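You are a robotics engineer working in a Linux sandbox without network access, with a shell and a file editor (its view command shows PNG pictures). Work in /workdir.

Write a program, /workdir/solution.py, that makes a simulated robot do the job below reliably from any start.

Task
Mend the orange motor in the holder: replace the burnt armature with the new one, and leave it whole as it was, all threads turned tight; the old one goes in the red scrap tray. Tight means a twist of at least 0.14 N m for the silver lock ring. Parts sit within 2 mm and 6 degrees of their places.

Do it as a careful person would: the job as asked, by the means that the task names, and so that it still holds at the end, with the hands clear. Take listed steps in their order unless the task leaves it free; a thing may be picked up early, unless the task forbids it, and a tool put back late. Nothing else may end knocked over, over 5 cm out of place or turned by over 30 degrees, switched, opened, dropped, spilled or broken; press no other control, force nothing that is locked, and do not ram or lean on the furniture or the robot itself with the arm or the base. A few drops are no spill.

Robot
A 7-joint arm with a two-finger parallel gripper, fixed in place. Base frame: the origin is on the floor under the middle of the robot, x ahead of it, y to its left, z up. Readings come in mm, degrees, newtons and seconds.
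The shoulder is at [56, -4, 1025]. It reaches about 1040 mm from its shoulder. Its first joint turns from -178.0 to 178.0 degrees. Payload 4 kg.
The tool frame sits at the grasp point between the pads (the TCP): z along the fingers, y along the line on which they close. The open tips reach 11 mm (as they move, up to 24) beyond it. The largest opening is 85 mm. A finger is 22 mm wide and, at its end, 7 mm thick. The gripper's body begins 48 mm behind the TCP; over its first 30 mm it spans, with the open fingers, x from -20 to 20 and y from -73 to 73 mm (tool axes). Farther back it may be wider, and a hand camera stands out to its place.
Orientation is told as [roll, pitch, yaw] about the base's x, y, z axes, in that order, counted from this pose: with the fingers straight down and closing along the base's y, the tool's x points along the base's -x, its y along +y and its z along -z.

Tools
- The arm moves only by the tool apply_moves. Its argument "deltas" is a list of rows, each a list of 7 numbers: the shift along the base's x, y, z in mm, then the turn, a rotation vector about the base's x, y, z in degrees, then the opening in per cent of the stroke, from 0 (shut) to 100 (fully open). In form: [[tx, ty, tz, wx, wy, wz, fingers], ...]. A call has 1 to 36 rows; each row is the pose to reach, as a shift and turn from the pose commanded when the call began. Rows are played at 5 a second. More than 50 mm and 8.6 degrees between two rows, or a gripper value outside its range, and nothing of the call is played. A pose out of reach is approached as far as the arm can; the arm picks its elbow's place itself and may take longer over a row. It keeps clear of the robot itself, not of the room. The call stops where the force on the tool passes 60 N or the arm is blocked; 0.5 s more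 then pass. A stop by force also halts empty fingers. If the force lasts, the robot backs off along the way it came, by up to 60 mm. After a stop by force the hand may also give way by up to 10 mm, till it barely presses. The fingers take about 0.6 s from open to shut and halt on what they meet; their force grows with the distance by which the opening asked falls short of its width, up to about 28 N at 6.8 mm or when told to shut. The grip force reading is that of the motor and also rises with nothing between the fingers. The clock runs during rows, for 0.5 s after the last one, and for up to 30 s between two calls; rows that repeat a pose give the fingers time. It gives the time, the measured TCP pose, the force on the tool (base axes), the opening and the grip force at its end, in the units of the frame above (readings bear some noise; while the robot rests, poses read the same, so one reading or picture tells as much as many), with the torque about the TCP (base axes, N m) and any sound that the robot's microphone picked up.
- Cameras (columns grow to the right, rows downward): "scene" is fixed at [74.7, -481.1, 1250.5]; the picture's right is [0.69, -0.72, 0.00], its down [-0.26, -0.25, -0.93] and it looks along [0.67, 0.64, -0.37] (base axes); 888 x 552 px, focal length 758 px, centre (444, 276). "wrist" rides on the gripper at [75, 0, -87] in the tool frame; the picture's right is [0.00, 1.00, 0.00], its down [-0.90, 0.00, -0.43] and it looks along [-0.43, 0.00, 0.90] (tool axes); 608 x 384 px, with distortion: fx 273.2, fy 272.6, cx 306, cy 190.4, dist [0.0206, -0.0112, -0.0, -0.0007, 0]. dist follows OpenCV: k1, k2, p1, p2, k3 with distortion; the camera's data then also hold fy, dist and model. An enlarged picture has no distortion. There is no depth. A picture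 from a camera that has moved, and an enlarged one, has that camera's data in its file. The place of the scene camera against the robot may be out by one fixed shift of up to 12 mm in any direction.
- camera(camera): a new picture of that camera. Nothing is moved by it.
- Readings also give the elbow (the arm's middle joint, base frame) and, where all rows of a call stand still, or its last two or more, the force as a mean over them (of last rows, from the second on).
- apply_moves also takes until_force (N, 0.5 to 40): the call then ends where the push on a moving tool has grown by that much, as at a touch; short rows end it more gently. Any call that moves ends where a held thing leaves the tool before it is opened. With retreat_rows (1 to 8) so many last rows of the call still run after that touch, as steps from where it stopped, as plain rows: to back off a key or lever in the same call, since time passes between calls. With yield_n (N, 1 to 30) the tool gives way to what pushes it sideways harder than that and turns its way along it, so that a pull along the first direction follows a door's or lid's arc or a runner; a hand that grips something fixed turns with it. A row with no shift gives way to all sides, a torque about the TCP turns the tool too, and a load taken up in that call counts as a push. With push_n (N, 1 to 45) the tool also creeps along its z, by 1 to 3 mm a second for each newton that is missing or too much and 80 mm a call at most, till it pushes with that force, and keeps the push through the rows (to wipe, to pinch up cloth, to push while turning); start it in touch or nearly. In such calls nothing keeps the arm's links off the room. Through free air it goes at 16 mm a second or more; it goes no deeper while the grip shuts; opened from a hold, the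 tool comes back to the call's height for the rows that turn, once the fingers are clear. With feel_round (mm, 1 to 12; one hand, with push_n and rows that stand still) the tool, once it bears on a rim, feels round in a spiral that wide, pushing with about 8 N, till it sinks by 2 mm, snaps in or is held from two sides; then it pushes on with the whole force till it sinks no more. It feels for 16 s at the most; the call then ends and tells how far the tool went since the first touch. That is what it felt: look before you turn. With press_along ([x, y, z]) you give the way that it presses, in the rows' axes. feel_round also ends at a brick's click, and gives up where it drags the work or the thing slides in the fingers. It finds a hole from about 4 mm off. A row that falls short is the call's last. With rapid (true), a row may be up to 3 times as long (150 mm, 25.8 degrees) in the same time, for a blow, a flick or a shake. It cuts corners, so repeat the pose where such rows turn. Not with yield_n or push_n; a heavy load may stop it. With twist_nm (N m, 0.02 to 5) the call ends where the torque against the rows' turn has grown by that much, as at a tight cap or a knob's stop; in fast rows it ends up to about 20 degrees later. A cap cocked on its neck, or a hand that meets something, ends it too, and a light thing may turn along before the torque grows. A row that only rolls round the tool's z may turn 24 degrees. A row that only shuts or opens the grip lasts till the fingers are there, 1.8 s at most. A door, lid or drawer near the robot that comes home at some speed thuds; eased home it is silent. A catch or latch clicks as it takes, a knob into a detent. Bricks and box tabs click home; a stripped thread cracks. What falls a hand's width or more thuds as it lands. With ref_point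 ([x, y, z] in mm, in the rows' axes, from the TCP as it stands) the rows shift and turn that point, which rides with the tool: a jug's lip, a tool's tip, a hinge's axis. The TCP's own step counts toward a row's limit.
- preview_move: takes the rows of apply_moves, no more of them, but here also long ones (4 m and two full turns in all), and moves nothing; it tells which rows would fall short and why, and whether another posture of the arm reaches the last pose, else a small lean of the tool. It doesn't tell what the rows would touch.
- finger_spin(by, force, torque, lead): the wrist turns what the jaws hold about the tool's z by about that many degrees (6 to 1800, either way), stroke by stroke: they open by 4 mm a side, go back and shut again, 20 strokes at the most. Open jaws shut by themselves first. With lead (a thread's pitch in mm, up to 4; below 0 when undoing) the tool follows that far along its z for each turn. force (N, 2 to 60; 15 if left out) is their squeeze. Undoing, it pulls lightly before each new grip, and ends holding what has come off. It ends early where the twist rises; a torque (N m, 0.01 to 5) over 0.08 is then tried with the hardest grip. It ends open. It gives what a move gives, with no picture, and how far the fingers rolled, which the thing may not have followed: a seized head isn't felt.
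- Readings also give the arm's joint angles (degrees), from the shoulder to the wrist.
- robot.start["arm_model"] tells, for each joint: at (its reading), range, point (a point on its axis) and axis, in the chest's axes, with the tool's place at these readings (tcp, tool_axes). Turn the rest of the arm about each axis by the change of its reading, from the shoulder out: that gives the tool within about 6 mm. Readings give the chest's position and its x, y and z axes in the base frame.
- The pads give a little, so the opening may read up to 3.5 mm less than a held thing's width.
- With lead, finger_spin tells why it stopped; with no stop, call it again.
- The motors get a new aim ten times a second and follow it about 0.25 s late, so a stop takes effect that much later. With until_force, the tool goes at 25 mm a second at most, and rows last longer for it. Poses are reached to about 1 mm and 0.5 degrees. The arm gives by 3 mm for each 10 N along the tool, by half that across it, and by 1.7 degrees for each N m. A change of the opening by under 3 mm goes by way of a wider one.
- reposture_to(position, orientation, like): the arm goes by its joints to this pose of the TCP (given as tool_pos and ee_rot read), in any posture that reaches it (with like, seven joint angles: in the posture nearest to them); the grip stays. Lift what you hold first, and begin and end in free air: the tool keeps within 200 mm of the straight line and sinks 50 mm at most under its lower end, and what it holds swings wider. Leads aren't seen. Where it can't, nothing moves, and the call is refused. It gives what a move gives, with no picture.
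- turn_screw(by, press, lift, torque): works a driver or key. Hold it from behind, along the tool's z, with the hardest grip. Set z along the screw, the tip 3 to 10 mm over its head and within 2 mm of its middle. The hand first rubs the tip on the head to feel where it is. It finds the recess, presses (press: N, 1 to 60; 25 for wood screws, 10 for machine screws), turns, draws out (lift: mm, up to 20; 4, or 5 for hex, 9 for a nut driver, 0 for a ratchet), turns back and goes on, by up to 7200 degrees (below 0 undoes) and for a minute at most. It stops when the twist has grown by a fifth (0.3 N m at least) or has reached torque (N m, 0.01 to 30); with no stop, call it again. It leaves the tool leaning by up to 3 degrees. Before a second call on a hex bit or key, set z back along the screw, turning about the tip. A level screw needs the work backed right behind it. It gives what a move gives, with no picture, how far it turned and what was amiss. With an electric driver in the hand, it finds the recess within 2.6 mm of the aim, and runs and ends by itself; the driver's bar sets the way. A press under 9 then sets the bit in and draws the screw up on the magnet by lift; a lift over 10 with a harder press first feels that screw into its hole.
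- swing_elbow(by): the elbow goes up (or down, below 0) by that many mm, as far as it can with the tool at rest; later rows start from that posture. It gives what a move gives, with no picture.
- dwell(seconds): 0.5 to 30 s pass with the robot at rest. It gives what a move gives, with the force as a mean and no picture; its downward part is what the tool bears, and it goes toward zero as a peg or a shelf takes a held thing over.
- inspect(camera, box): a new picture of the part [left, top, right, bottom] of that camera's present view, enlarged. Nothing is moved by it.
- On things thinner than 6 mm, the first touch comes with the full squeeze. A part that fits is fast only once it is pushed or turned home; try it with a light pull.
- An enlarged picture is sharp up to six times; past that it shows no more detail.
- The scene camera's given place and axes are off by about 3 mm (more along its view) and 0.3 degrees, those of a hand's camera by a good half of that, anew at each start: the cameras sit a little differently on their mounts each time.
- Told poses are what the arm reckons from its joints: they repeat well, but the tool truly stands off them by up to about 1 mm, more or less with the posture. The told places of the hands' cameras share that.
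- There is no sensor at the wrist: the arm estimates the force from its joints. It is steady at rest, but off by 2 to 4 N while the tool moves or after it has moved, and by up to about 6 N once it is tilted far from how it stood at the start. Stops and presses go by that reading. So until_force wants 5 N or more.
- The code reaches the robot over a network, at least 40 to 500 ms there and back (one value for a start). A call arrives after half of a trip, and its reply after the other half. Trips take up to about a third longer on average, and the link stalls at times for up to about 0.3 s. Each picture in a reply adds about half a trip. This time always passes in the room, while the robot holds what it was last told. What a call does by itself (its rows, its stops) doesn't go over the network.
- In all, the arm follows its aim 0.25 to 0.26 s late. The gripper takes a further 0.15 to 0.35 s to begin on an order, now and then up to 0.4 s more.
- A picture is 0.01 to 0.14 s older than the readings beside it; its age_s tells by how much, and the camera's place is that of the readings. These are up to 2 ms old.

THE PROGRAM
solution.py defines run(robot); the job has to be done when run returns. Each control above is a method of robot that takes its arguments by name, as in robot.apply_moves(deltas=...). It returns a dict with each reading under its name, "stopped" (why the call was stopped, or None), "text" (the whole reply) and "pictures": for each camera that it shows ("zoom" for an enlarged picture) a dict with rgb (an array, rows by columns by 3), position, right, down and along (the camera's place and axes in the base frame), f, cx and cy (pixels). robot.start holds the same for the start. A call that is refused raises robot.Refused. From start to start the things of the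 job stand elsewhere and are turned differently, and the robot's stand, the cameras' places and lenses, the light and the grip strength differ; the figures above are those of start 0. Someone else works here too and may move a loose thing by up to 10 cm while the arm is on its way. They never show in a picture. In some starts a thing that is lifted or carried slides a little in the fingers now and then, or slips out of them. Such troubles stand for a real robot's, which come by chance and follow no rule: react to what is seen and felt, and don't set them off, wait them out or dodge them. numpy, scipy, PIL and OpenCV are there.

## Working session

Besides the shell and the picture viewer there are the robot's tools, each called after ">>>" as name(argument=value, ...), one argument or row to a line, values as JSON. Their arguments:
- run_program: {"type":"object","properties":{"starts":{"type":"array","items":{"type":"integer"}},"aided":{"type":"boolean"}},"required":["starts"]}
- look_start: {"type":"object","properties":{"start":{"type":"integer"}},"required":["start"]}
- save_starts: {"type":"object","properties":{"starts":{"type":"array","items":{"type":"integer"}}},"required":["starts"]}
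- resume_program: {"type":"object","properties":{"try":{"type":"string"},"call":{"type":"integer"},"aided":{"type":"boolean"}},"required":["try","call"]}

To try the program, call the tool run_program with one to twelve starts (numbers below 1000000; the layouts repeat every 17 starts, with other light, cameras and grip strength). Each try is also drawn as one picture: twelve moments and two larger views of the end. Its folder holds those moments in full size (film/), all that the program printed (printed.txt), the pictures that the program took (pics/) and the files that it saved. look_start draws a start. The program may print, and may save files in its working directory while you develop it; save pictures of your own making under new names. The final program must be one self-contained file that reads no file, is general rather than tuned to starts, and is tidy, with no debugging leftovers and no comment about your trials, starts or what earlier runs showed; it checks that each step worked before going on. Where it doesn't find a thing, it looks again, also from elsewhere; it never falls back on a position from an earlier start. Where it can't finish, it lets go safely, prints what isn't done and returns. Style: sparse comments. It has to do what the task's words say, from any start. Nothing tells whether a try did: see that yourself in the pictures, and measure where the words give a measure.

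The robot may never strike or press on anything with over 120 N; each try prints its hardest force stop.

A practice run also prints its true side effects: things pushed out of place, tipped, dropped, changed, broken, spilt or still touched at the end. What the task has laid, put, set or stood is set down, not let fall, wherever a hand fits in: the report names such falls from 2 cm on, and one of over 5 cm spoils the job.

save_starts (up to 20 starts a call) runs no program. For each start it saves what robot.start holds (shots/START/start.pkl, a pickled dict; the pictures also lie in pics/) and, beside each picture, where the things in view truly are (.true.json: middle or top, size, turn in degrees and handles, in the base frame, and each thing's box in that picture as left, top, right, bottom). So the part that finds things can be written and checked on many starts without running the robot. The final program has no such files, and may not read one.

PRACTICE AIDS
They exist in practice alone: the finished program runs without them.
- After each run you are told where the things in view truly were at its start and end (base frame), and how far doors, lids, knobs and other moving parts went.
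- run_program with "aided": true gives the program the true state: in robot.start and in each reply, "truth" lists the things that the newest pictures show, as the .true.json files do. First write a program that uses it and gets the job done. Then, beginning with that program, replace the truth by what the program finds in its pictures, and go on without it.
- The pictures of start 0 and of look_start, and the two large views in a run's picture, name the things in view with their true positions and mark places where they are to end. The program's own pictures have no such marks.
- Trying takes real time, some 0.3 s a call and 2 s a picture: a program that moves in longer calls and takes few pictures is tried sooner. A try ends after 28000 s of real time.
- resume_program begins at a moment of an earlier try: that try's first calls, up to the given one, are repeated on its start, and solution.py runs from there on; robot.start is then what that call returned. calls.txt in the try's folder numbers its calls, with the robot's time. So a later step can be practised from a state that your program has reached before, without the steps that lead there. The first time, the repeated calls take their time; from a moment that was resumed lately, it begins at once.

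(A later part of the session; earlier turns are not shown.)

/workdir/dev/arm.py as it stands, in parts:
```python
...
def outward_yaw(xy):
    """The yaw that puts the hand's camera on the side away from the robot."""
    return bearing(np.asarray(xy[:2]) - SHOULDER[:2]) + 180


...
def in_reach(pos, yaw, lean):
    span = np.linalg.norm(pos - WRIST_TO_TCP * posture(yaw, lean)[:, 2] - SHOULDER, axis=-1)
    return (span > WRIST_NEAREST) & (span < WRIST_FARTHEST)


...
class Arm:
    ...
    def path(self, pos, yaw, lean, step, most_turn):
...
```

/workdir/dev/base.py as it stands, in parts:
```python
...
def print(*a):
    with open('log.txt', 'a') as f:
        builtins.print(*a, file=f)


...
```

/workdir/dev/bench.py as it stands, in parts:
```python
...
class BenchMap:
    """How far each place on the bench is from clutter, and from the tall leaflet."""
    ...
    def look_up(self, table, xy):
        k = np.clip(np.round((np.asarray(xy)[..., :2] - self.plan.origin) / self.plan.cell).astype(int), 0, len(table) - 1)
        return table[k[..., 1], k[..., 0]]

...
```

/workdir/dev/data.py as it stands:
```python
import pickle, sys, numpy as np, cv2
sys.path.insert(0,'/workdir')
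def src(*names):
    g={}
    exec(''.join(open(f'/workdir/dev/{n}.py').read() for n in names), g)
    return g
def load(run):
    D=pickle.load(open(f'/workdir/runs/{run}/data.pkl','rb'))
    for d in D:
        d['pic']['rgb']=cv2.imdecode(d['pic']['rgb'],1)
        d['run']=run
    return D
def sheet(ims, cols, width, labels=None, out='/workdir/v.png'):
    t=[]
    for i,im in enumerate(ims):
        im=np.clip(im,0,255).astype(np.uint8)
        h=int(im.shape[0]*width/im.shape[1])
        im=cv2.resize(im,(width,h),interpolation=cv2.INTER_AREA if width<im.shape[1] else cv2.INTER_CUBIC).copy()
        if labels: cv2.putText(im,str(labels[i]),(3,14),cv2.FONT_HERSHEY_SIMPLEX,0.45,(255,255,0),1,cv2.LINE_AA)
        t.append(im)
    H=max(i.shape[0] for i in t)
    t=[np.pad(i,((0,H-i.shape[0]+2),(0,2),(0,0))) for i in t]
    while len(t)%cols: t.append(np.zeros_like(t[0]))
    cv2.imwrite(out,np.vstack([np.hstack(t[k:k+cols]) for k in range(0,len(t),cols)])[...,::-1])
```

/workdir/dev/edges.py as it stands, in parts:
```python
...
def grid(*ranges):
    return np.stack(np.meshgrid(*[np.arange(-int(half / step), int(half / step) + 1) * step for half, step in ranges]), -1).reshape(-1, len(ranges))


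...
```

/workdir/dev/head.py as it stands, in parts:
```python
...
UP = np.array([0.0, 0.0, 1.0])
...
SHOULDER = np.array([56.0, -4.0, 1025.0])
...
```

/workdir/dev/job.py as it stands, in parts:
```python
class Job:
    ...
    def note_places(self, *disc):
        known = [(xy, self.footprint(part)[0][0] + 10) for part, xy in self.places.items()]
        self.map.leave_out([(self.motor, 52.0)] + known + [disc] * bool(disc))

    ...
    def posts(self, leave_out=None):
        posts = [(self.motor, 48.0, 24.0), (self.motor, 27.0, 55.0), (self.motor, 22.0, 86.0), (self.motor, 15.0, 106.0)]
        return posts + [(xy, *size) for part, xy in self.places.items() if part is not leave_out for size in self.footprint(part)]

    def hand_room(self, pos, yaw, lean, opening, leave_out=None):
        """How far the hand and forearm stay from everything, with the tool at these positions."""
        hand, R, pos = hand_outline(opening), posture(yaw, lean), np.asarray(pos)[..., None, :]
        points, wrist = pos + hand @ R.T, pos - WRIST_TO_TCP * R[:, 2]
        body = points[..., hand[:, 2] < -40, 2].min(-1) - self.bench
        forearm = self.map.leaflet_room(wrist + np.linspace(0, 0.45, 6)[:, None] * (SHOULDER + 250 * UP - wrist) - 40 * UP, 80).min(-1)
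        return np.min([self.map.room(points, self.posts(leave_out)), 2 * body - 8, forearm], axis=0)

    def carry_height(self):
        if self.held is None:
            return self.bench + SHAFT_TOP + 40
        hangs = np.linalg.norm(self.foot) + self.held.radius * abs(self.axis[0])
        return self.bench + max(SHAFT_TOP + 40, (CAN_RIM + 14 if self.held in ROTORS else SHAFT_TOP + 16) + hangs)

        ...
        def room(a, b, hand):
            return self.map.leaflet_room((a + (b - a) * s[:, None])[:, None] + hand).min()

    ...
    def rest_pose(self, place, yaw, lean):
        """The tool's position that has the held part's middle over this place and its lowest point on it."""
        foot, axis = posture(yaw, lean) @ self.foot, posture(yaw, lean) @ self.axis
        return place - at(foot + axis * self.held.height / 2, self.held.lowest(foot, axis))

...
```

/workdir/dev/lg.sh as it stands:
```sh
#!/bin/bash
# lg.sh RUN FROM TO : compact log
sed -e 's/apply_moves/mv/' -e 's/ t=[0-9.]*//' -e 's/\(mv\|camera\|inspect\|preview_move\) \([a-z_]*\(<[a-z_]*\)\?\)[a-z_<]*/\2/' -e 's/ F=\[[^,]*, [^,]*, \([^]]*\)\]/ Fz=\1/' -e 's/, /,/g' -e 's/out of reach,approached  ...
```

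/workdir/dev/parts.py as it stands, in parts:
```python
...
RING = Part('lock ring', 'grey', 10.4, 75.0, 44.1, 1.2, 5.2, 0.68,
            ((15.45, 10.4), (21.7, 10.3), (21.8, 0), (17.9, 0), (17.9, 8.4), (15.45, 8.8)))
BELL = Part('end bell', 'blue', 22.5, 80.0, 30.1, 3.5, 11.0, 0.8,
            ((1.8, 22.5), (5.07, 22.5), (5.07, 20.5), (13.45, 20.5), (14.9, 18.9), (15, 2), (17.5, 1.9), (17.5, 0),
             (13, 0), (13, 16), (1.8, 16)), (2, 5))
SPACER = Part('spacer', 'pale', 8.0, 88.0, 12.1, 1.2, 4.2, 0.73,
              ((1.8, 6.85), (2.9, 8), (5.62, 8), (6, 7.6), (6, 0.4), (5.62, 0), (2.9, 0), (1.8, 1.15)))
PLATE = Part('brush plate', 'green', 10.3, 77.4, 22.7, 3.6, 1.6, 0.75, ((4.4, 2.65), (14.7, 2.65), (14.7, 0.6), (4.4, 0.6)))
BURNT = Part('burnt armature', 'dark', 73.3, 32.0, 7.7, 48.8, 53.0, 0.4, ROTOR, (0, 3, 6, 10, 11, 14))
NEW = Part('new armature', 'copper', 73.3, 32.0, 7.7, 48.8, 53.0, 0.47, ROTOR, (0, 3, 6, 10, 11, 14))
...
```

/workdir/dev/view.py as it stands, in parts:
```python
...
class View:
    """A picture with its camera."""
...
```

>>> run_program(
  starts=[17,18,19,20,21,22],
  aided=true,
)

```text
start 17: the program ran to its end; ended at 307 s after 111 calls; force stops 0; side effects: none; picture: runs/028_start17/film.png
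truly, at the start (base frame, mm): new armature middle [665.0, 44.0, 802.0], turned -102.0 degrees; blue end bell middle [730.0, 105.0, 851.0], turned -90.0 degrees; silver lock ring middle [730.0, 105.0, 840.0], turned -90.0 degrees; red scrap tray top [710.0, -130.0, 764.0], turned -93.0 degrees; beech block middle [665.0, 44.0, 770.0], turned -94.0 degrees; motor leaflet middle [741.0, 425.0, 893.0], turned -88.0 degrees
truly, at the end (base frame, mm): new armature middle [665.0, 44.0, 802.0], turned -102.0 degrees; green brush plate middle [730.0, 105.0, 843.0], turned -90.0 degrees; cream shaft spacer middle [630.0, -34.0, 764.0], turned -120.0 degrees; blue end bell middle [640.0, 135.0, 771.0], turned -150.0 degrees; silver lock ring middle [729.0, 5.0, 765.0], turned 31.0 degrees; burnt armature middle [730.0, 105.0, 829.0], turned -90.0 degrees; red scrap tray top [710.0, -130.0, 764.0], turned -93.0 degrees; beech block middle [665.0, 44.0, 770.0], turned -94.0 degrees; insulating tape middle [895.0, 10.0, 769.0], turned 90.0 degrees; red scrap tray middle [710.0, -130.0, 772.0], turned -93.0 degrees; motor leaflet middle [741.0, 425.0, 893.0], turned -88.0 degrees; servo extension lead middle [1009.0, 223.0, 761.0]; flat parts box lid middle [1043.0, 34.0, 773.0], turned to -0.0 degrees (shut 0.0, open 170.0); flat parts box middle [1043.0, 34.0, 765.0], turned 114.0 degrees; corner zip bag middle [995.0, 285.0, 761.0], turned 90.0 degrees; silver can motor middle [1047.0, 180.0, 767.0], turned -10.0 degrees
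truly, parts that move: flat parts box lid turns from 0 (shut) to 170 (open) degrees: -0 at the start, -0 to -0 on the way, -0 at the end
FAILED olution.py", line 1460, in inner
    out = f(*a, **k)
  File "solution.py", line 985, in free_spot
    raise Trouble('there is no room on the bench')
<run_path>.Trouble: there is no room on the bench

start 18: the program ran to its end; ended at 706 s after 217 calls; force stops 0; side effects: none; picture: runs/028_start18/film.png
truly, at the start (base frame, mm): new armature middle [647.0, -83.0, 802.0], turned -56.0 degrees; blue end bell middle [580.0, 5.0, 851.0], turned -90.0 degrees; silver lock ring middle [580.0, 5.0, 840.0], turned -90.0 degrees; red scrap tray top [560.0, -230.0, 764.0], turned -93.0 degrees; red scrap tray middle [560.0, -230.0, 772.0], turned -93.0 degrees
truly, at the end (base frame, mm): new armature middle [579.0, -1.0, 849.0], turned -47.0 degrees; green brush plate middle [661.0, 65.0, 765.0], turned -179.0 degrees; cream shaft spacer middle [491.0, -65.0, 764.0], turned -90.0 degrees; blue end bell middle [541.0, -95.0, 771.0], turned -59.0 degrees; silver lock ring middle [681.0, 6.0, 765.0], turned 124.0 degrees; burnt armature middle [558.0, -219.0, 775.0], turned 177.0 degrees; red scrap tray top [560.0, -231.0, 764.0], turned -93.0 degrees; beech block middle [647.0, -83.0, 770.0], turned -48.0 degrees; insulating tape middle [745.0, -90.0, 769.0], turned 90.0 degrees; red scrap tray middle [560.0, -231.0, 772.0], turned -93.0 degrees; flat parts box lid middle [893.0, -66.0, 773.0], turned to -0.0 degrees (shut 0.0, open 170.0); servo extension lead middle [859.0, 123.0, 761.0]; flat parts box middle [893.0, -66.0, 765.0], turned 114.0 degrees; small red plug middle [891.0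, -94.0, 762.0], turned 105.0 degrees; pliers middle [753.0, -298.0, 768.0], turned 94.0 degrees; silver hex driver middle [874.0, -126.0, 763.0], turned 90.0 degrees
truly, parts that move: flat parts box lid turns from 0 (shut) to 170 (open) degrees: -0 at the start, -0 to -0 on the way, -0 at the end
FAILED                           ~~~~~~~~~~~^^^^^^
  File "solution.py", line 1290, in search
    raise Trouble(f'the {part.name} is not to be found')
<run_path>.Trouble: the new armature is not to be found

start 19: the program ran to its end; ended at 842 s after 314 calls; force stops 0; side effects: none; picture: runs/028_start19/film.png
truly, at the start (base frame, mm): new armature middle [605.0, 7.0, 802.0], turned -119.0 degrees; blue end bell middle [580.0, 105.0, 851.0], turned -90.0 degrees; silver lock ring middle [580.0, 105.0, 840.0], turned -90.0 degrees; red scrap tray top [560.0, -130.0, 764.0], turned -93.0 degrees; motor leaflet middle [584.0, 442.0, 893.0], turned -89.0 degrees
truly, at the end (base frame, mm): new armature middle [580.0, 105.0, 829.0], turned -109.0 degrees; blue end bell middle [580.0, 105.0, 851.0], turned 145.0 degrees; silver lock ring middle [580.0, 105.0, 840.0], turned -30.0 degrees; burnt armature middle [561.0, -123.0, 775.0], turned 177.0 degrees; red scrap tray top [560.0, -130.0, 764.0], turned -93.0 degrees; beech block middle [605.0, 7.0, 770.0], turned -111.0 degrees; red scrap tray middle [560.0, -130.0, 772.0], turned -93.0 degrees; insulating tape middle [745.0, 10.0, 769.0], turned 90.0 degrees; motor leaflet middle [584.0, 442.0, 893.0], turned -89.0 degrees
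truly, parts that move: flat parts box lid turns from 0 (shut) to 170 (open) degrees: -0 at the start, -0 to -0 on the way, -0 at the end; labelled parts box lid turns from 0 (shut) to 170 (open) degrees: -0 at the start, -0 to -0 on the way, -0 at the end

start 20: the program ran to its end; ended at 781 s after 267 calls; force stops 0; side effects: none; picture: runs/028_start20/film.png
truly, at the start (base frame, mm): new armature middle [554.0, -107.0, 802.0], turned -101.0 degrees; blue end bell middle [630.0, 5.0, 851.0], turned -90.0 degrees; silver lock ring middle [630.0, 5.0, 840.0], turned -90.0 degrees; red scrap tray top [610.0, -230.0, 764.0], turned -93.0 degrees; red scrap tray middle [610.0, -230.0, 772.0], turned -93.0 degrees; beech block middle [554.0, -107.0, 770.0], turned -93.0 degrees; pliers middle [803.0, -298.0, 768.0], turned 94.0 degrees
truly, at the end (base frame, mm): new armature middle [630.0, 5.0, 829.0], turned -88.0 degrees; blue end bell middle [630.0, 5.0, 851.0], turned -119.0 degrees; silver lock ring middle [630.0, 5.0, 840.0], turned -3.0 degrees; burnt armature middle [610.0, -221.0, 775.0], turned 176.0 degrees; red scrap tray top [610.0, -231.0, 764.0], turned -93.0 degrees; beech block middle [555.0, -107.0, 770.0], turned -93.0 degrees; red scrap tray middle [610.0, -231.0, 772.0], turned -93.0 degrees; insulating tape middle [795.0, -90.0, 769.0], turned 90.0 degrees; motor leaflet middle [621.0, 356.0, 893.0], turned -88.0 degrees
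truly, parts that move: flat parts box lid turns from 0 (shut) to 170 (open) degrees: -0 at the start, -0 to -0 on the way, -0 at the end

start 21: the program ran to its end; ended at 172 s after 50 calls; force stops 0; side effects: none; picture: runs/028_start21/film.png
truly, at the start (base frame, mm): new armature middle [594.0, -496.0, 802.0], turned -116.0 degrees; blue end bell middle [520.0, -442.0, 851.0], turned -135.0 degrees; silver lock ring middle [520.0, -442.0, 840.0], turned -135.0 degrees; red scrap tray top [339.0, -594.0, 764.0], turned -138.0 degrees; red scrap tray middle [339.0, -594.0, 772.0], turned -138.0 degrees
truly, at the end (base frame, mm): new armature middle [594.0, -496.0, 802.0], turned -116.0 degrees; blue end bell middle [520.0, -442.0, 851.0], turned -135.0 degrees; silver lock ring middle [520.0, -442.0, 843.0], turned -135.0 degrees; burnt armature middle [520.0, -442.0, 829.0], turned -135.0 degrees; red scrap tray top [339.0, -594.0, 764.0], turned -138.0 degrees; beech block middle [594.0, -496.0, 770.0], turned -108.0 degrees; insulating tape middle [569.0, -626.0, 769.0], turned 45.0 degrees; red scrap tray middle [339.0, -594.0, 772.0], turned -138.0 degrees; motor leaflet middle [752.0, -213.0, 893.0], turned -138.0 degrees; servo extension lead middle [800.0, -556.0, 761.0]; flat parts box lid middle [690.0, -714.0, 773.0], turned to -0.0 degrees (shut 0.0, open 170.0); flat parts box middle [690.0, -714.0, 765.0], turned 69.0 degrees; corner zip bag middle [834.0, -502.0, 761.0], turned 45.0 degrees; silver can motor middle [797.0, -613.0, 767.0], turned -55.0 degrees; fan bag middle [726.0, -678.0, 762.0], turned 45.0 degrees; purple speed controller middle [771.0, -652.0, 765.0], turned 17.0 degrees
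truly, parts that move: flat parts box lid turns from 0 (shut) to 170 (open) degrees: -0 at the start, -0 to -0 on the way, -0 at the end
FAILED .py", line 902, in move
    self.check_hold(stopped)
    ~~~~~~~~~~~~~~~^^^^^^^^^
  File "solution.py", line 909, in check_hold
    raise Slipped
<run_path>.Slipped: a part slipped out of the fingers

start 22: the program ran to its end; ended at 686 s after 267 calls; force stops 0; side effects: none; picture: runs/028_start22/film.png
truly, at the start (base frame, mm): new armature middle [658.0, -47.0, 802.0], turned -81.0 degrees; blue end bell middle [580.0, 55.0, 851.0], turned -90.0 degrees; silver lock ring middle [580.0, 55.0, 840.0], turned -90.0 degrees; red scrap tray top [560.0, -180.0, 764.0], turned -93.0 degrees; beech block middle [658.0, -47.0, 770.0], turned -73.0 degrees; red scrap tray middle [560.0, -180.0, 772.0], turned -93.0 degrees; insulating tape middle [745.0, -40.0, 769.0], turned 90.0 degrees; motor leaflet middle [583.0, 373.0, 893.0], turned -86.0 degrees
truly, at the end (base frame, mm): new armature middle [580.0, 55.0, 829.0], turned -71.0 degrees; blue end bell middle [580.0, 55.0, 851.0], turned 176.0 degrees; silver lock ring middle [580.0, 55.0, 840.0], turned 18.0 degrees; burnt armature middle [556.0, -129.0, 782.0], turned 178.0 degrees; red scrap tray top [560.0, -179.0, 764.0], turned -93.0 degrees; beech block middle [658.0, -46.0, 770.0], turned -73.0 degrees; red scrap tray middle [560.0, -179.0, 772.0], turned -93.0 degrees; motor leaflet middle [583.0, 373.0, 893.0], turned -86.0 degrees; insulating tape middle [745.0, -40.0, 769.0], turned 90.0 degrees
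truly, parts that move: flat parts box lid turns from 0 (shut) to 170 (open) degrees: -0 at the start, -0 to -0 on the way, -0 at the end
```

```bash
cd /workdir; for s in 17 18 19 20 21 22; do echo "--- $s"; grep -E "=====|identify|FAILED|DONE|heard|left the tool|leant|out of reach.*joint" runs/028_start$s/log.txt | sed -e 's/ F=\[[^]]*\]//' -e 's/ q=\[[^]]*\]//' -e 's/ rot=\[[^]]*\]//' | cut -c1-210; done
```

```text
--- 17
FAILED Traceback (most recent call last):
--- 18
===== DROP new armature ['install', 'fit_in', 'travel', 'move'] [-0.15, -0.0, 166.97]
   > identify ['new armature'] None
   > identify ['new armature'] None
   > identify ['new armature'] None
   > identify ['new armature'] None
   > identify ['new armature'] None
   > identify ['new armature'] None
   > identify ['new armature'] None
   > identify ['new armature'] None
   > identify ['new armature'] None
   > identify ['new armature'] None
   > identify ['new armature'] None
FAILED Traceback (most recent call last):
--- 19
===== DROP end bell ['install', 'fit_in', 'move'] [-0.0, -0.27, 136.25]
   > identify ['end bell'] None
   > identify ['end bell'] None
   > identify ['end bell'] None
   > identify ['end bell'] None
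   > identify ['end bell'] [[580.28, 105.78, 846.45], [-0.05, -0.41, 0.91]]
DONE
--- 20
===== DROP brush plate ['install', 'fit_in', 'travel', 'rise', 'move'] [0.41, -99.83, 103.97]
   > identify ['brush plate'] [[629.88, -86.25, 758.27], [0.03, 0.0, 1.0]]
DONE
--- 21
===== DROP lock ring ['undo_ring', 'move'] [-0.37, 0.37, 121.37]
FAILED Traceback (most recent call last):
--- 22
===== DROP burnt armature ['discard', 'scrap', 'move'] [-19.21, -202.45, 89.93]
===== DROP brush plate ['install', 'fit_in', 'travel', 'rise', 'move'] [90.71, -190.48, 103.55]
   > identify ['brush plate'] [[671.21, -123.51, 759.76], [-0.02, -0.0, 1.0]]
===== DROP lock ring ['install', 'fit_in', 'move'] [0.07, 0.09, 135.15]
DONE
```

```bash
cd /workdir; python3 - <<'EOF'
import sys; sys.path.insert(0,'/workdir/dev')
from data import *
D=load('028_start18'); sel=[d for d in D if d['n']>130]
print([(d['n'],d['where'][:14]) for d in sel])
a=[d for d in sel if d['where'].startswith('see_in_motor')][-2:]+[d for d in sel if d['where'].startswith('examine') and np.hypot(*(d['pos'][:2]-d['motor']))<75][:2]
D=load('028_start22'); a+=[d for d in D if 'burnt_is_in_tray' in d['where']][-1:]
D=load('028_start17'); a+=D[-1:]
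sheet([d['pic']['rgb'] for d in a],3,500,[f"{d['run']} {d['n']} {d['where'][:20]}" for d in a])
print(a[0]['truth']['new armature'])
EOF
dev/lg.sh 028_start17 85 200 170 | sed -e 's/ q=\[[^]]*\]//' | tail -32 | cut -c1-170
```

```text
[(132, 'scrap<discard'), (141, 'overlook<surve'), (143, 'overlook<surve'), (146, 'see_on_bench<t'), (148, 'see_on_bench<t'), (157, 'see_in_motor<i'), (159, 'see_in_motor<i'), (161, 'overlook<surve'), (163, 'overlook<surve'), (165, 'examine<search'), (167, 'examine<search'), (169, 'examine<search'), (171, 'examine<search'), (173, 'examine<search'), (175, 'examine<search'), (177, 'examine<search'), (179, 'examine<search'), (181, 'examine<search'), (183, 'examine<search'), (185, 'overlook<searc'), (187, 'overlook<searc'), (189, 'examine<search'), (191, 'examine<search'), (193, 'examine<search'), (195, 'examine<search'), (197, 'overlook<searc'), (199, 'overlook<searc'), (201, 'examine<search'), (203, 'examine<search'), (205, 'examine<search'), (207, 'examine<search'), (209, 'examine<search'), (211, 'examine<search'), (213, 'examine<search'), (215, 'examine<search'), (216, '')]
{'name': 'new armature', 'centre': [579.0, -1.0, 848.0], 'size': [23.0, 23.0, 73.0], 'yaw': -48.0, 'tilt': 29, 'foot_top_z': [809.0, 888.0]}
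   > fit_outline ['brush plate'] [[729.88,106.17,837.67],0.54]
   > tower_heading [] 90.0
   > see_in_motor ['brush plate'] 0.0
103 take_from_motor<remove [brush plate] pos=[729.6,105.7,894.9] rot=[-0.1,-0.2,-179.7] Fz=0.8 w=39.3
104 take_from_motor<remove [brush plate] pos=[729.6,105.7,872.6] rot=[-0.1,-0.2,-179.7] Fz=0.6 w=39.3
105 close_on<take_from_motor [brush plate] pos=[730.0,105.6,865.3] rot=[-0.1,-0.2,-179.7] Fz=1.4 w=39.3
106 close_on<take_from_motor [brush plate] pos=[730.0,105.6,865.4] rot=[-0.1,-0.2,179.8] Fz=1.4 w=22.8
107 rise<take_from_motor [brush plate] pos=[729.8,105.4,909.6] rot=[-0.1,-0.1,179.8] Fz=0.8 w=22.8 HELD brush plate [0.2,0.4,22.6] tilt 0
   > best_reachable [] None
FAILED Traceback (most recent call last):
  File "solution.py",line 1561,in run
    globals().get('dev_main',Job.mend)(job,todo)
    ~~~~~~~~~~~~~~~~~~~~~~~~~~~~~~~~~~~^^^^^^^^^^^
  File "solution.py",line 1413,in mend
    step()
    ~~~~^^
  File "solution.py",line 1344,in remove
    near = self.park()
  File "solution.py",line 1124,in park
    xy,yaw,lean = self.free_spot(size,partial(self.rest_pose,np.zeros(3)),lean,self.arm.width + 18)
                    ~~~~~~~~~~~~~~^^^^^^^^^^^^^^^^^^^^^^^^^^^^^^^^^^^^^^^^^^^^^^^^^^^^^^^^^^^^^^^^^^^^^^^
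  File "solution.py",line 1460,in inner
    out = f(*a,**k)
  File "solution.py",line 985,in free_spot
    raise Trouble('there is no room on the bench')
<run_path>.Trouble: there is no room on the bench

108  [brush plate]
   > best_reachable [] None
109 back_off [brush plate] pos=[729.9,105.8,865.1] rot=[-0.1,-0.2,179.8] Fz=0.2 w=22.8 !! stopped in row 14: TOUCH HELD brush plate [0.2,0.8,22.1] 
110 back_off [brush plate] pos=[730.0,105.8,865.0] rot=[-0.1,-0.2,179.8] Fz=-0.1 w=36.8 HELD brush plate [0.1,0.8,22.0] tilt 0
111 back_off [brush plate] pos=[729.1,105.6,930.2] rot=[-0.1,-0.2,179.8] Fz=-1.2 w=36.8 HELD brush plate [1.2,0.7,87.2] tilt 0
```

View /workdir/v.png

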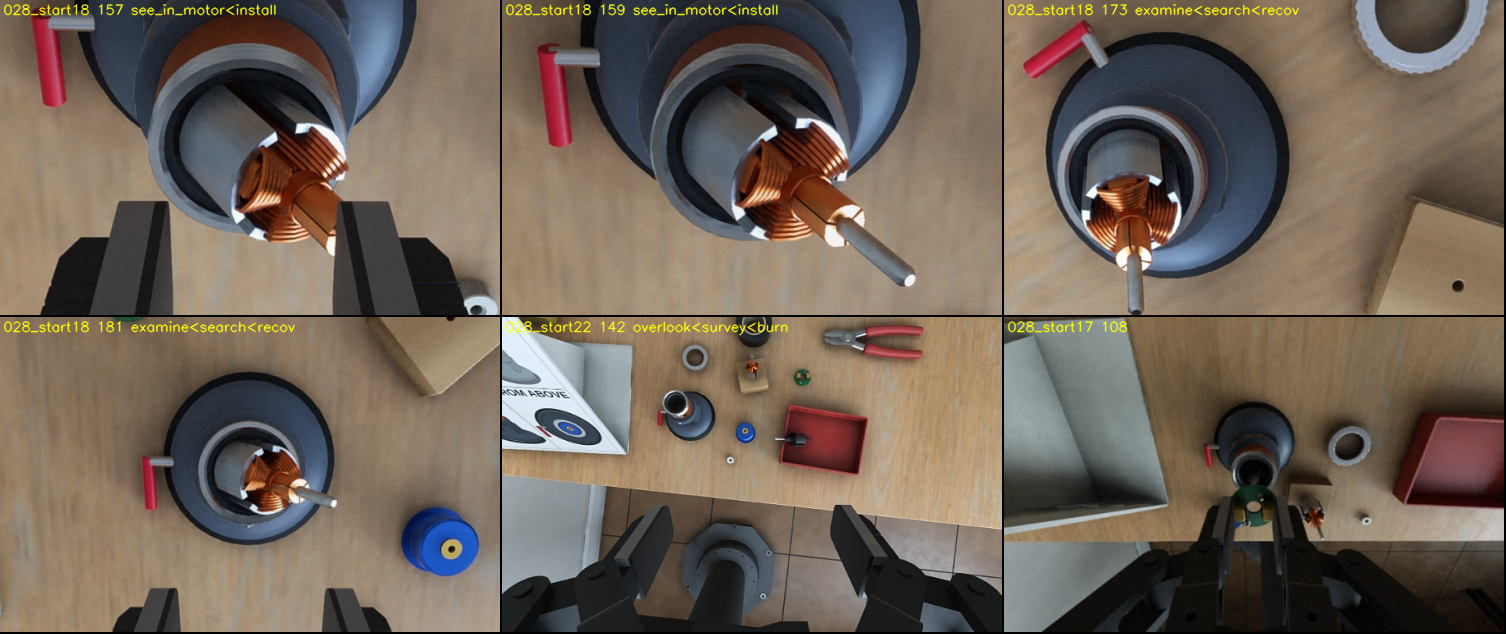

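```bash
cd /workdir; cat > dev/t_spot2.py <<'EOF'
import sys; sys.path.insert(0,'/workdir/dev')
from data import *
g=src('head','arm','view','fit','parts','edges','fallen','bench','calib','job'); globals().update(g)
run,n=sys.argv[1],int(sys.argv[2])
D=load(run); snap=pickle.load(open(f'runs/{run}/snap.pkl','rb'))[n]
PARTS = {p.name: p for p in (RING, BELL, SPACER, PLATE, NEW, BURNT)}
job=Job.__new__(Job)
for k in ('motor', 'bench', 'mount', 'gains', 'tray', 'foot', 'axis', 'plate_turn', 'plate_heading'): setattr(job,k,snap[k])
job.held=PARTS[snap['held']]; job.places={PARTS[k]:v for k,v in snap['places'].items()}
views=[View(d['pic'],d['mount'],d['gains']) for d in D if d['where'].startswith('overlook<survey') and d['n']<=n]
job.map=BenchMap(views[-2:][::-1],job.motor,job.bench); job.note_places()
radius=job.held.radius; lean=0; opening=job.held.width+18
xy = grid((340, 10.0), (340, 10.0)) + job.motor
reach = np.linalg.norm(xy - SHOULDER[:2], axis=1)
xy = xy[(reach < 699) & (reach > 380) & (job.map.look_up(job.map.edge, xy) > radius + 30)]
foot = np.column_stack([xy, np.full(len(xy), job.bench)])
own = job.map.room(foot[:, None], job.posts()) - radius
foot=foot[own>6]; print(len(xy),len(foot))
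for turn in range(-120,121,30):
    yaw=outward_yaw(job.motor)+turn
    pos=foot+job.rest_pose(np.zeros(3),yaw,lean)
    hand=job.hand_room(pos,yaw,lean,opening)
    print(turn,(hand>5).sum(),hand.max().round(1),in_reach(pos,yaw,lean).sum(),in_reach(pos*[1,1,0]+job.carry_height()*UP,yaw,lean).sum())
m=job.map
im=m.plan.rgb.copy()
o=im.copy(); o[m.clutter<0.1]=[255,0,0]; o[m.tall<0.1]=[0,0,255]; o[~m.top]*=0.3
for f in foot: 
    c=((f[:2]-m.plan.origin)/m.plan.cell).astype(int); o[c[1],c[0]]=[0,255,0]
for p,xy in job.places.items():
    c=((xy-m.plan.origin)/m.plan.cell).astype(int); cv2.circle(o,tuple(map(int,c)),int(p.radius/2),(255,255,0),1)
cv2.circle(o,tuple(map(int,(SHOULDER[:2]-m.plan.origin)/2)),350,(255,0,255),1)
sheet([im[::-1],o[::-1]],2,700)
EOF
python3 dev/t_spot2.py 028_start17 107; grep -h free_spot runs/028_start17/log.txt runs/018_start119/log.txt | cut -c1-100
```

```text
545 20
-120 3 8.0 20 20
-90 0 3.2 20 20
-60 0 3.2 20 20
-30 0 -2.0 20 20
0 0 -8.0 20 20
30 0 0.9 20 20
60 3 8.0 20 20
90 0 3.2 20 20
120 0 3.2 20 20
30 t= preview_move best_reachable<free_spot<feel_bench<calibrate [None] would fall short: row 10, 11
31 t= preview_move best_reachable<free_spot<feel_bench<calibrate [None] would fall short: row 10, 11
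32 t= preview_move best_reachable<free_spot<feel_bench<calibrate [None] would fall short: row 10, 11
33 t= preview_move best_reachable<free_spot<feel_bench<calibrate [None] would fall short: row 10, 11
34 t= preview_move best_reachable<free_spot<feel_bench<calibrate [None] every row is in reach
   > free_spot [] [[729.5, 15.8], 309.26, 0.0]
50 t= preview_move best_reachable<free_spot<park<remove [lock ring] would fall short: row 10, 11, 12
51 t= preview_move best_reachable<free_spot<park<remove [lock ring] would fall short: row 10, 11, 12
52 t= preview_move best_reachable<free_spot<park<remove [lock ring] would fall short: row 10, 11, 12
53 t= preview_move best_reachable<free_spot<park<remove [lock ring] would fall short: row 10, 11, 12
54 t= preview_move best_reachable<free_spot<park<remove [lock ring] every row is in reach
   > free_spot [] [[729.5, 5.8], 309.26, 0.0]
72 t= preview_move best_reachable<free_spot<park<remove [end bell] every row is in reach
   > free_spot [] [[639.5, 135.8], 129.26, -0.1]
90 t= preview_move best_reachable<free_spot<park<remove [spacer] every row is in reach
   > free_spot [] [[629.5, -34.2], 159.26, -0.2]
    xy, yaw, lean = self.free_spot(size, partial(self.rest_pose, np.zeros(3)), lean, self.arm.width 
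  File "solution.py", line 985, in free_spot
   > free_spot ['spacer'] [[748.82, 15.42], 129.24]
   > free_spot ['lock ring'] [[748.82, 5.42], 99.24]
   > free_spot ['end bell'] [[638.82, 135.42], 129.24]
   > free_spot ['spacer'] [[628.82, -14.58], 219.24]
   > free_spot ['brush plate'] [[698.82, -4.58], 159.24]
```

View /workdir/v.png

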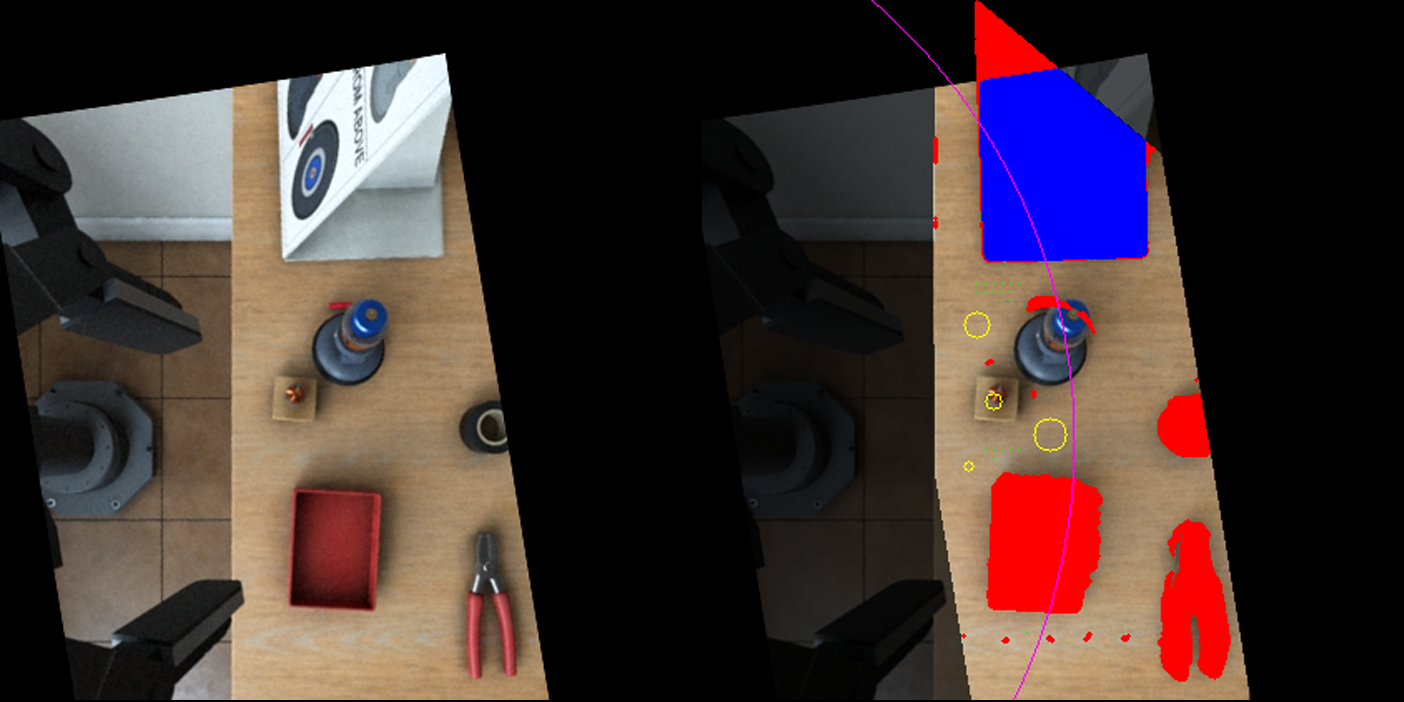

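```bash
cd /workdir; grep -h "would fall short" runs/028_start17/log.txt | cut -c1-330 | head -5; grep -c "would fall short" runs/028*/log.txt; dev/lg.sh 028_start17 24 58 200 | grep -v "would fall" | cut -c1-160
```

```text
30 t= preview_move best_reachable<free_spot<feel_bench<calibrate [None] would fall short: row 10, 11, 12, 13, 14 (row 10: joint 7 at its end (1 is at the shoulder); short by 3.0 mm and 165.0 degrees; another posture of the arm reaches the last pose)
31 t= preview_move best_reachable<free_spot<feel_bench<calibrate [None] would fall short: row 10, 11, 12, 13, 14 (row 10: joint 7 at its end (1 is at the shoulder); short by 4.0 mm and 167.0 degrees; another posture of the arm reaches the last pose)
32 t= preview_move best_reachable<free_spot<feel_bench<calibrate [None] would fall short: row 10, 11, 12, 13, 14, 15 (row 10: joint 7 at its end (1 is at the shoulder); short by 4.0 mm and 158.0 degrees; another posture of the arm reaches the last pose)
33 t= preview_move best_reachable<free_spot<feel_bench<calibrate [None] would fall short: row 10, 11, 12, 13, 14, 15 (row 10: joint 7 at its end (1 is at the shoulder); short by 3.0 mm and 157.0 degrees; another posture of the arm reaches the last pose)
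50 t= preview_move best_reachable<free_spot<park<remove [lock ring] would fall short: row 10, 11, 12, 13, 14, 15 (row 10: joint 7 at its end (1 is at the shoulder); short by 3.0 mm and 157.0 degrees; another posture of the arm reaches the last pose)
runs/028_start17/log.txt:8
runs/028_start18/log.txt:8
runs/028_start19/log.txt:4
runs/028_start20/log.txt:5
runs/028_start21/log.txt:4
runs/028_start22/log.txt:7
24 rise<travel [None] pos=[727.5,107.0,906.0] rot=[0.2,-0.1,-60.7] Fz=-2.1 w=85.2 q=[5,60,-14,35,12,86,106]
25 travel<calibrate [None] pos=[727.9,106.4,919.6] rot=[0.1,0.0,9.3] Fz=-0.8 w=85.2 q=[3,61,-24,32,21,90,174]
26 calibrate [None]
27 travel<calibrate [None] pos=[727.6,106.4,905.2] rot=[0.1,0.1,9.3] Fz=0.6 w=85.2 q=[3,61,-24,34,21,87,173]
28 travel<calibrate [None] pos=[727.4,106.3,887.7] rot=[0.1,0.1,9.3] Fz=-0.3 w=85.2 q=[2,62,-24,36,21,84,173]
29 calibrate [None]
   > solve_mount [] [[729.5,105.8,862.74],[1.67,1.08,-0.06,-0.06,-0.02,0.07],0.09]
   > best_reachable [] [[729.5,15.8,784.17],309.26,0.0]
   > free_spot [] [[729.5,15.8],309.26,0.0]
35 rise<travel [None] pos=[727.6,106.6,905.7] rot=[0.1,0.0,9.3] Fz=-1.4 w=85.2 q=[3,61,-24,34,21,87,173]
36 travel<feel_bench [None] pos=[729.4,16.2,905.5] rot=[0.0,0.1,-50.7] Fz=0.3 w=0.0 q=[-3,59,-15,37,13,85,123]
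37 spot_is_bare<feel_bench [None]
   > spot_is_bare [] True
38 feel_bench<calibrate [None] pos=[729.9,15.7,795.8] rot=[-0.1,0.1,-50.7] Fz=-0.2 w=0.0 q=[-4,64,-15,46,14,71,122]
39 feel_bench<calibrate [None] pos=[729.9,15.6,784.2] rot=[-0.1,0.1,-50.7] Fz=-0.1 w=0.0 q=[-4,65,-15,47,14,69,122] !! stopped in row 17: TOUCH
   > solve_mount [] [[729.5,105.8,862.77],[1.67,1.08,-0.09,-0.06,-0.02,0.07],0.09]
40 rise<travel [lock ring] pos=[729.4,16.2,905.5] rot=[0.0,0.2,-50.6] Fz=-0.1 w=0.0 q=[-3,59,-16,37,13,85,123]
41 travel<see_in_motor [lock ring] pos=[729.6,105.4,905.3] rot=[0.2,-0.1,-170.6] Fz=-1.7 w=60.8 q=[10,60,4,34,-3,87,2]
42 travel<see_in_motor [lock ring] pos=[729.3,105.8,895.0] rot=[0.2,-0.1,-170.6] Fz=-0.8 w=60.8 q=[10,60,4,35,-3,85,2]
43 see_in_motor<undo_ring [lock ring]
   > fit_outline ['lock ring'] [[729.58,105.87,835.5],0.47]
   > see_in_motor ['lock ring'] 0.23
44 travel<over_ring [lock ring] pos=[729.3,105.8,895.0] rot=[0.2,-0.1,-170.6] Fz=-1.0 w=64.7 q=[10,60,4,35,-3,85,2]
45 over_ring<undo_ring [lock ring] pos=[729.6,105.5,853.9] rot=[0.2,-0.1,-170.6] Fz=-0.2 w=64.7 q=[10,62,4,40,-3,79,2]
46 finger_spin undo_ring [lock ring] pos=[730.4,105.7,856.6] rot=[0.4,-0.6,-0.4] Fz=1.5 w=64.7 q=[1,63,-27,40,24,80,161] !! fingers rolled: -711.0 | strokes: 6 
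47 finger_spin undo_ring [lock ring] pos=[729.8,106.1,862.9] rot=[0.5,-0.7,-0.1] Fz=0.2 w=43.9 q=[1,63,-28,40,25,80,161] !! fingers rolled: -540.0 | strokes: 4 
48 see_held<undo_ring [lock ring]
   > fit_held lock ring shift [-0.14,-0.1,-0.38] pitch 0.24 match 0.65
   > grip_depth [] 12.02
49 undo_ring [lock ring] pos=[729.3,105.7,905.0] rot=[0.1,0.3,-0.1] Fz=-1.3 w=43.9 q=[2,62,-28,32,24,88,163] HELD lock ring [0.2,-0.7,14.0] tilt 0
   > best_reachable [] [[729.66,5.76,780.16],309.26,0.0]
   > free_spot [] [[729.5,5.8],309.26,0.0]
55 travel<park [lock ring] pos=[729.7,5.3,905.8] rot=[0.0,0.1,-50.5] Fz=-2.6 w=43.9 q=[-5,60,-20,37,17,85,123] HELD lock ring [0.2,-0.7,13.8] tilt 0
56 spot_is_bare<park [lock ring]
   > spot_is_bare [] True
57 see_held<park [lock ring]
   > fit_held lock ring shift [0.31,-0.26,0.52] pitch -1.12 match 0.83
58 park<remove [lock ring] pos=[730.2,6.3,795.8] rot=[0.0,0.1,-50.5] Fz=0.6 w=43.9 q=[-6,65,-20,47,19,71,121] HELD lock ring [-0.1,-0.3,13.8] tilt 0
```

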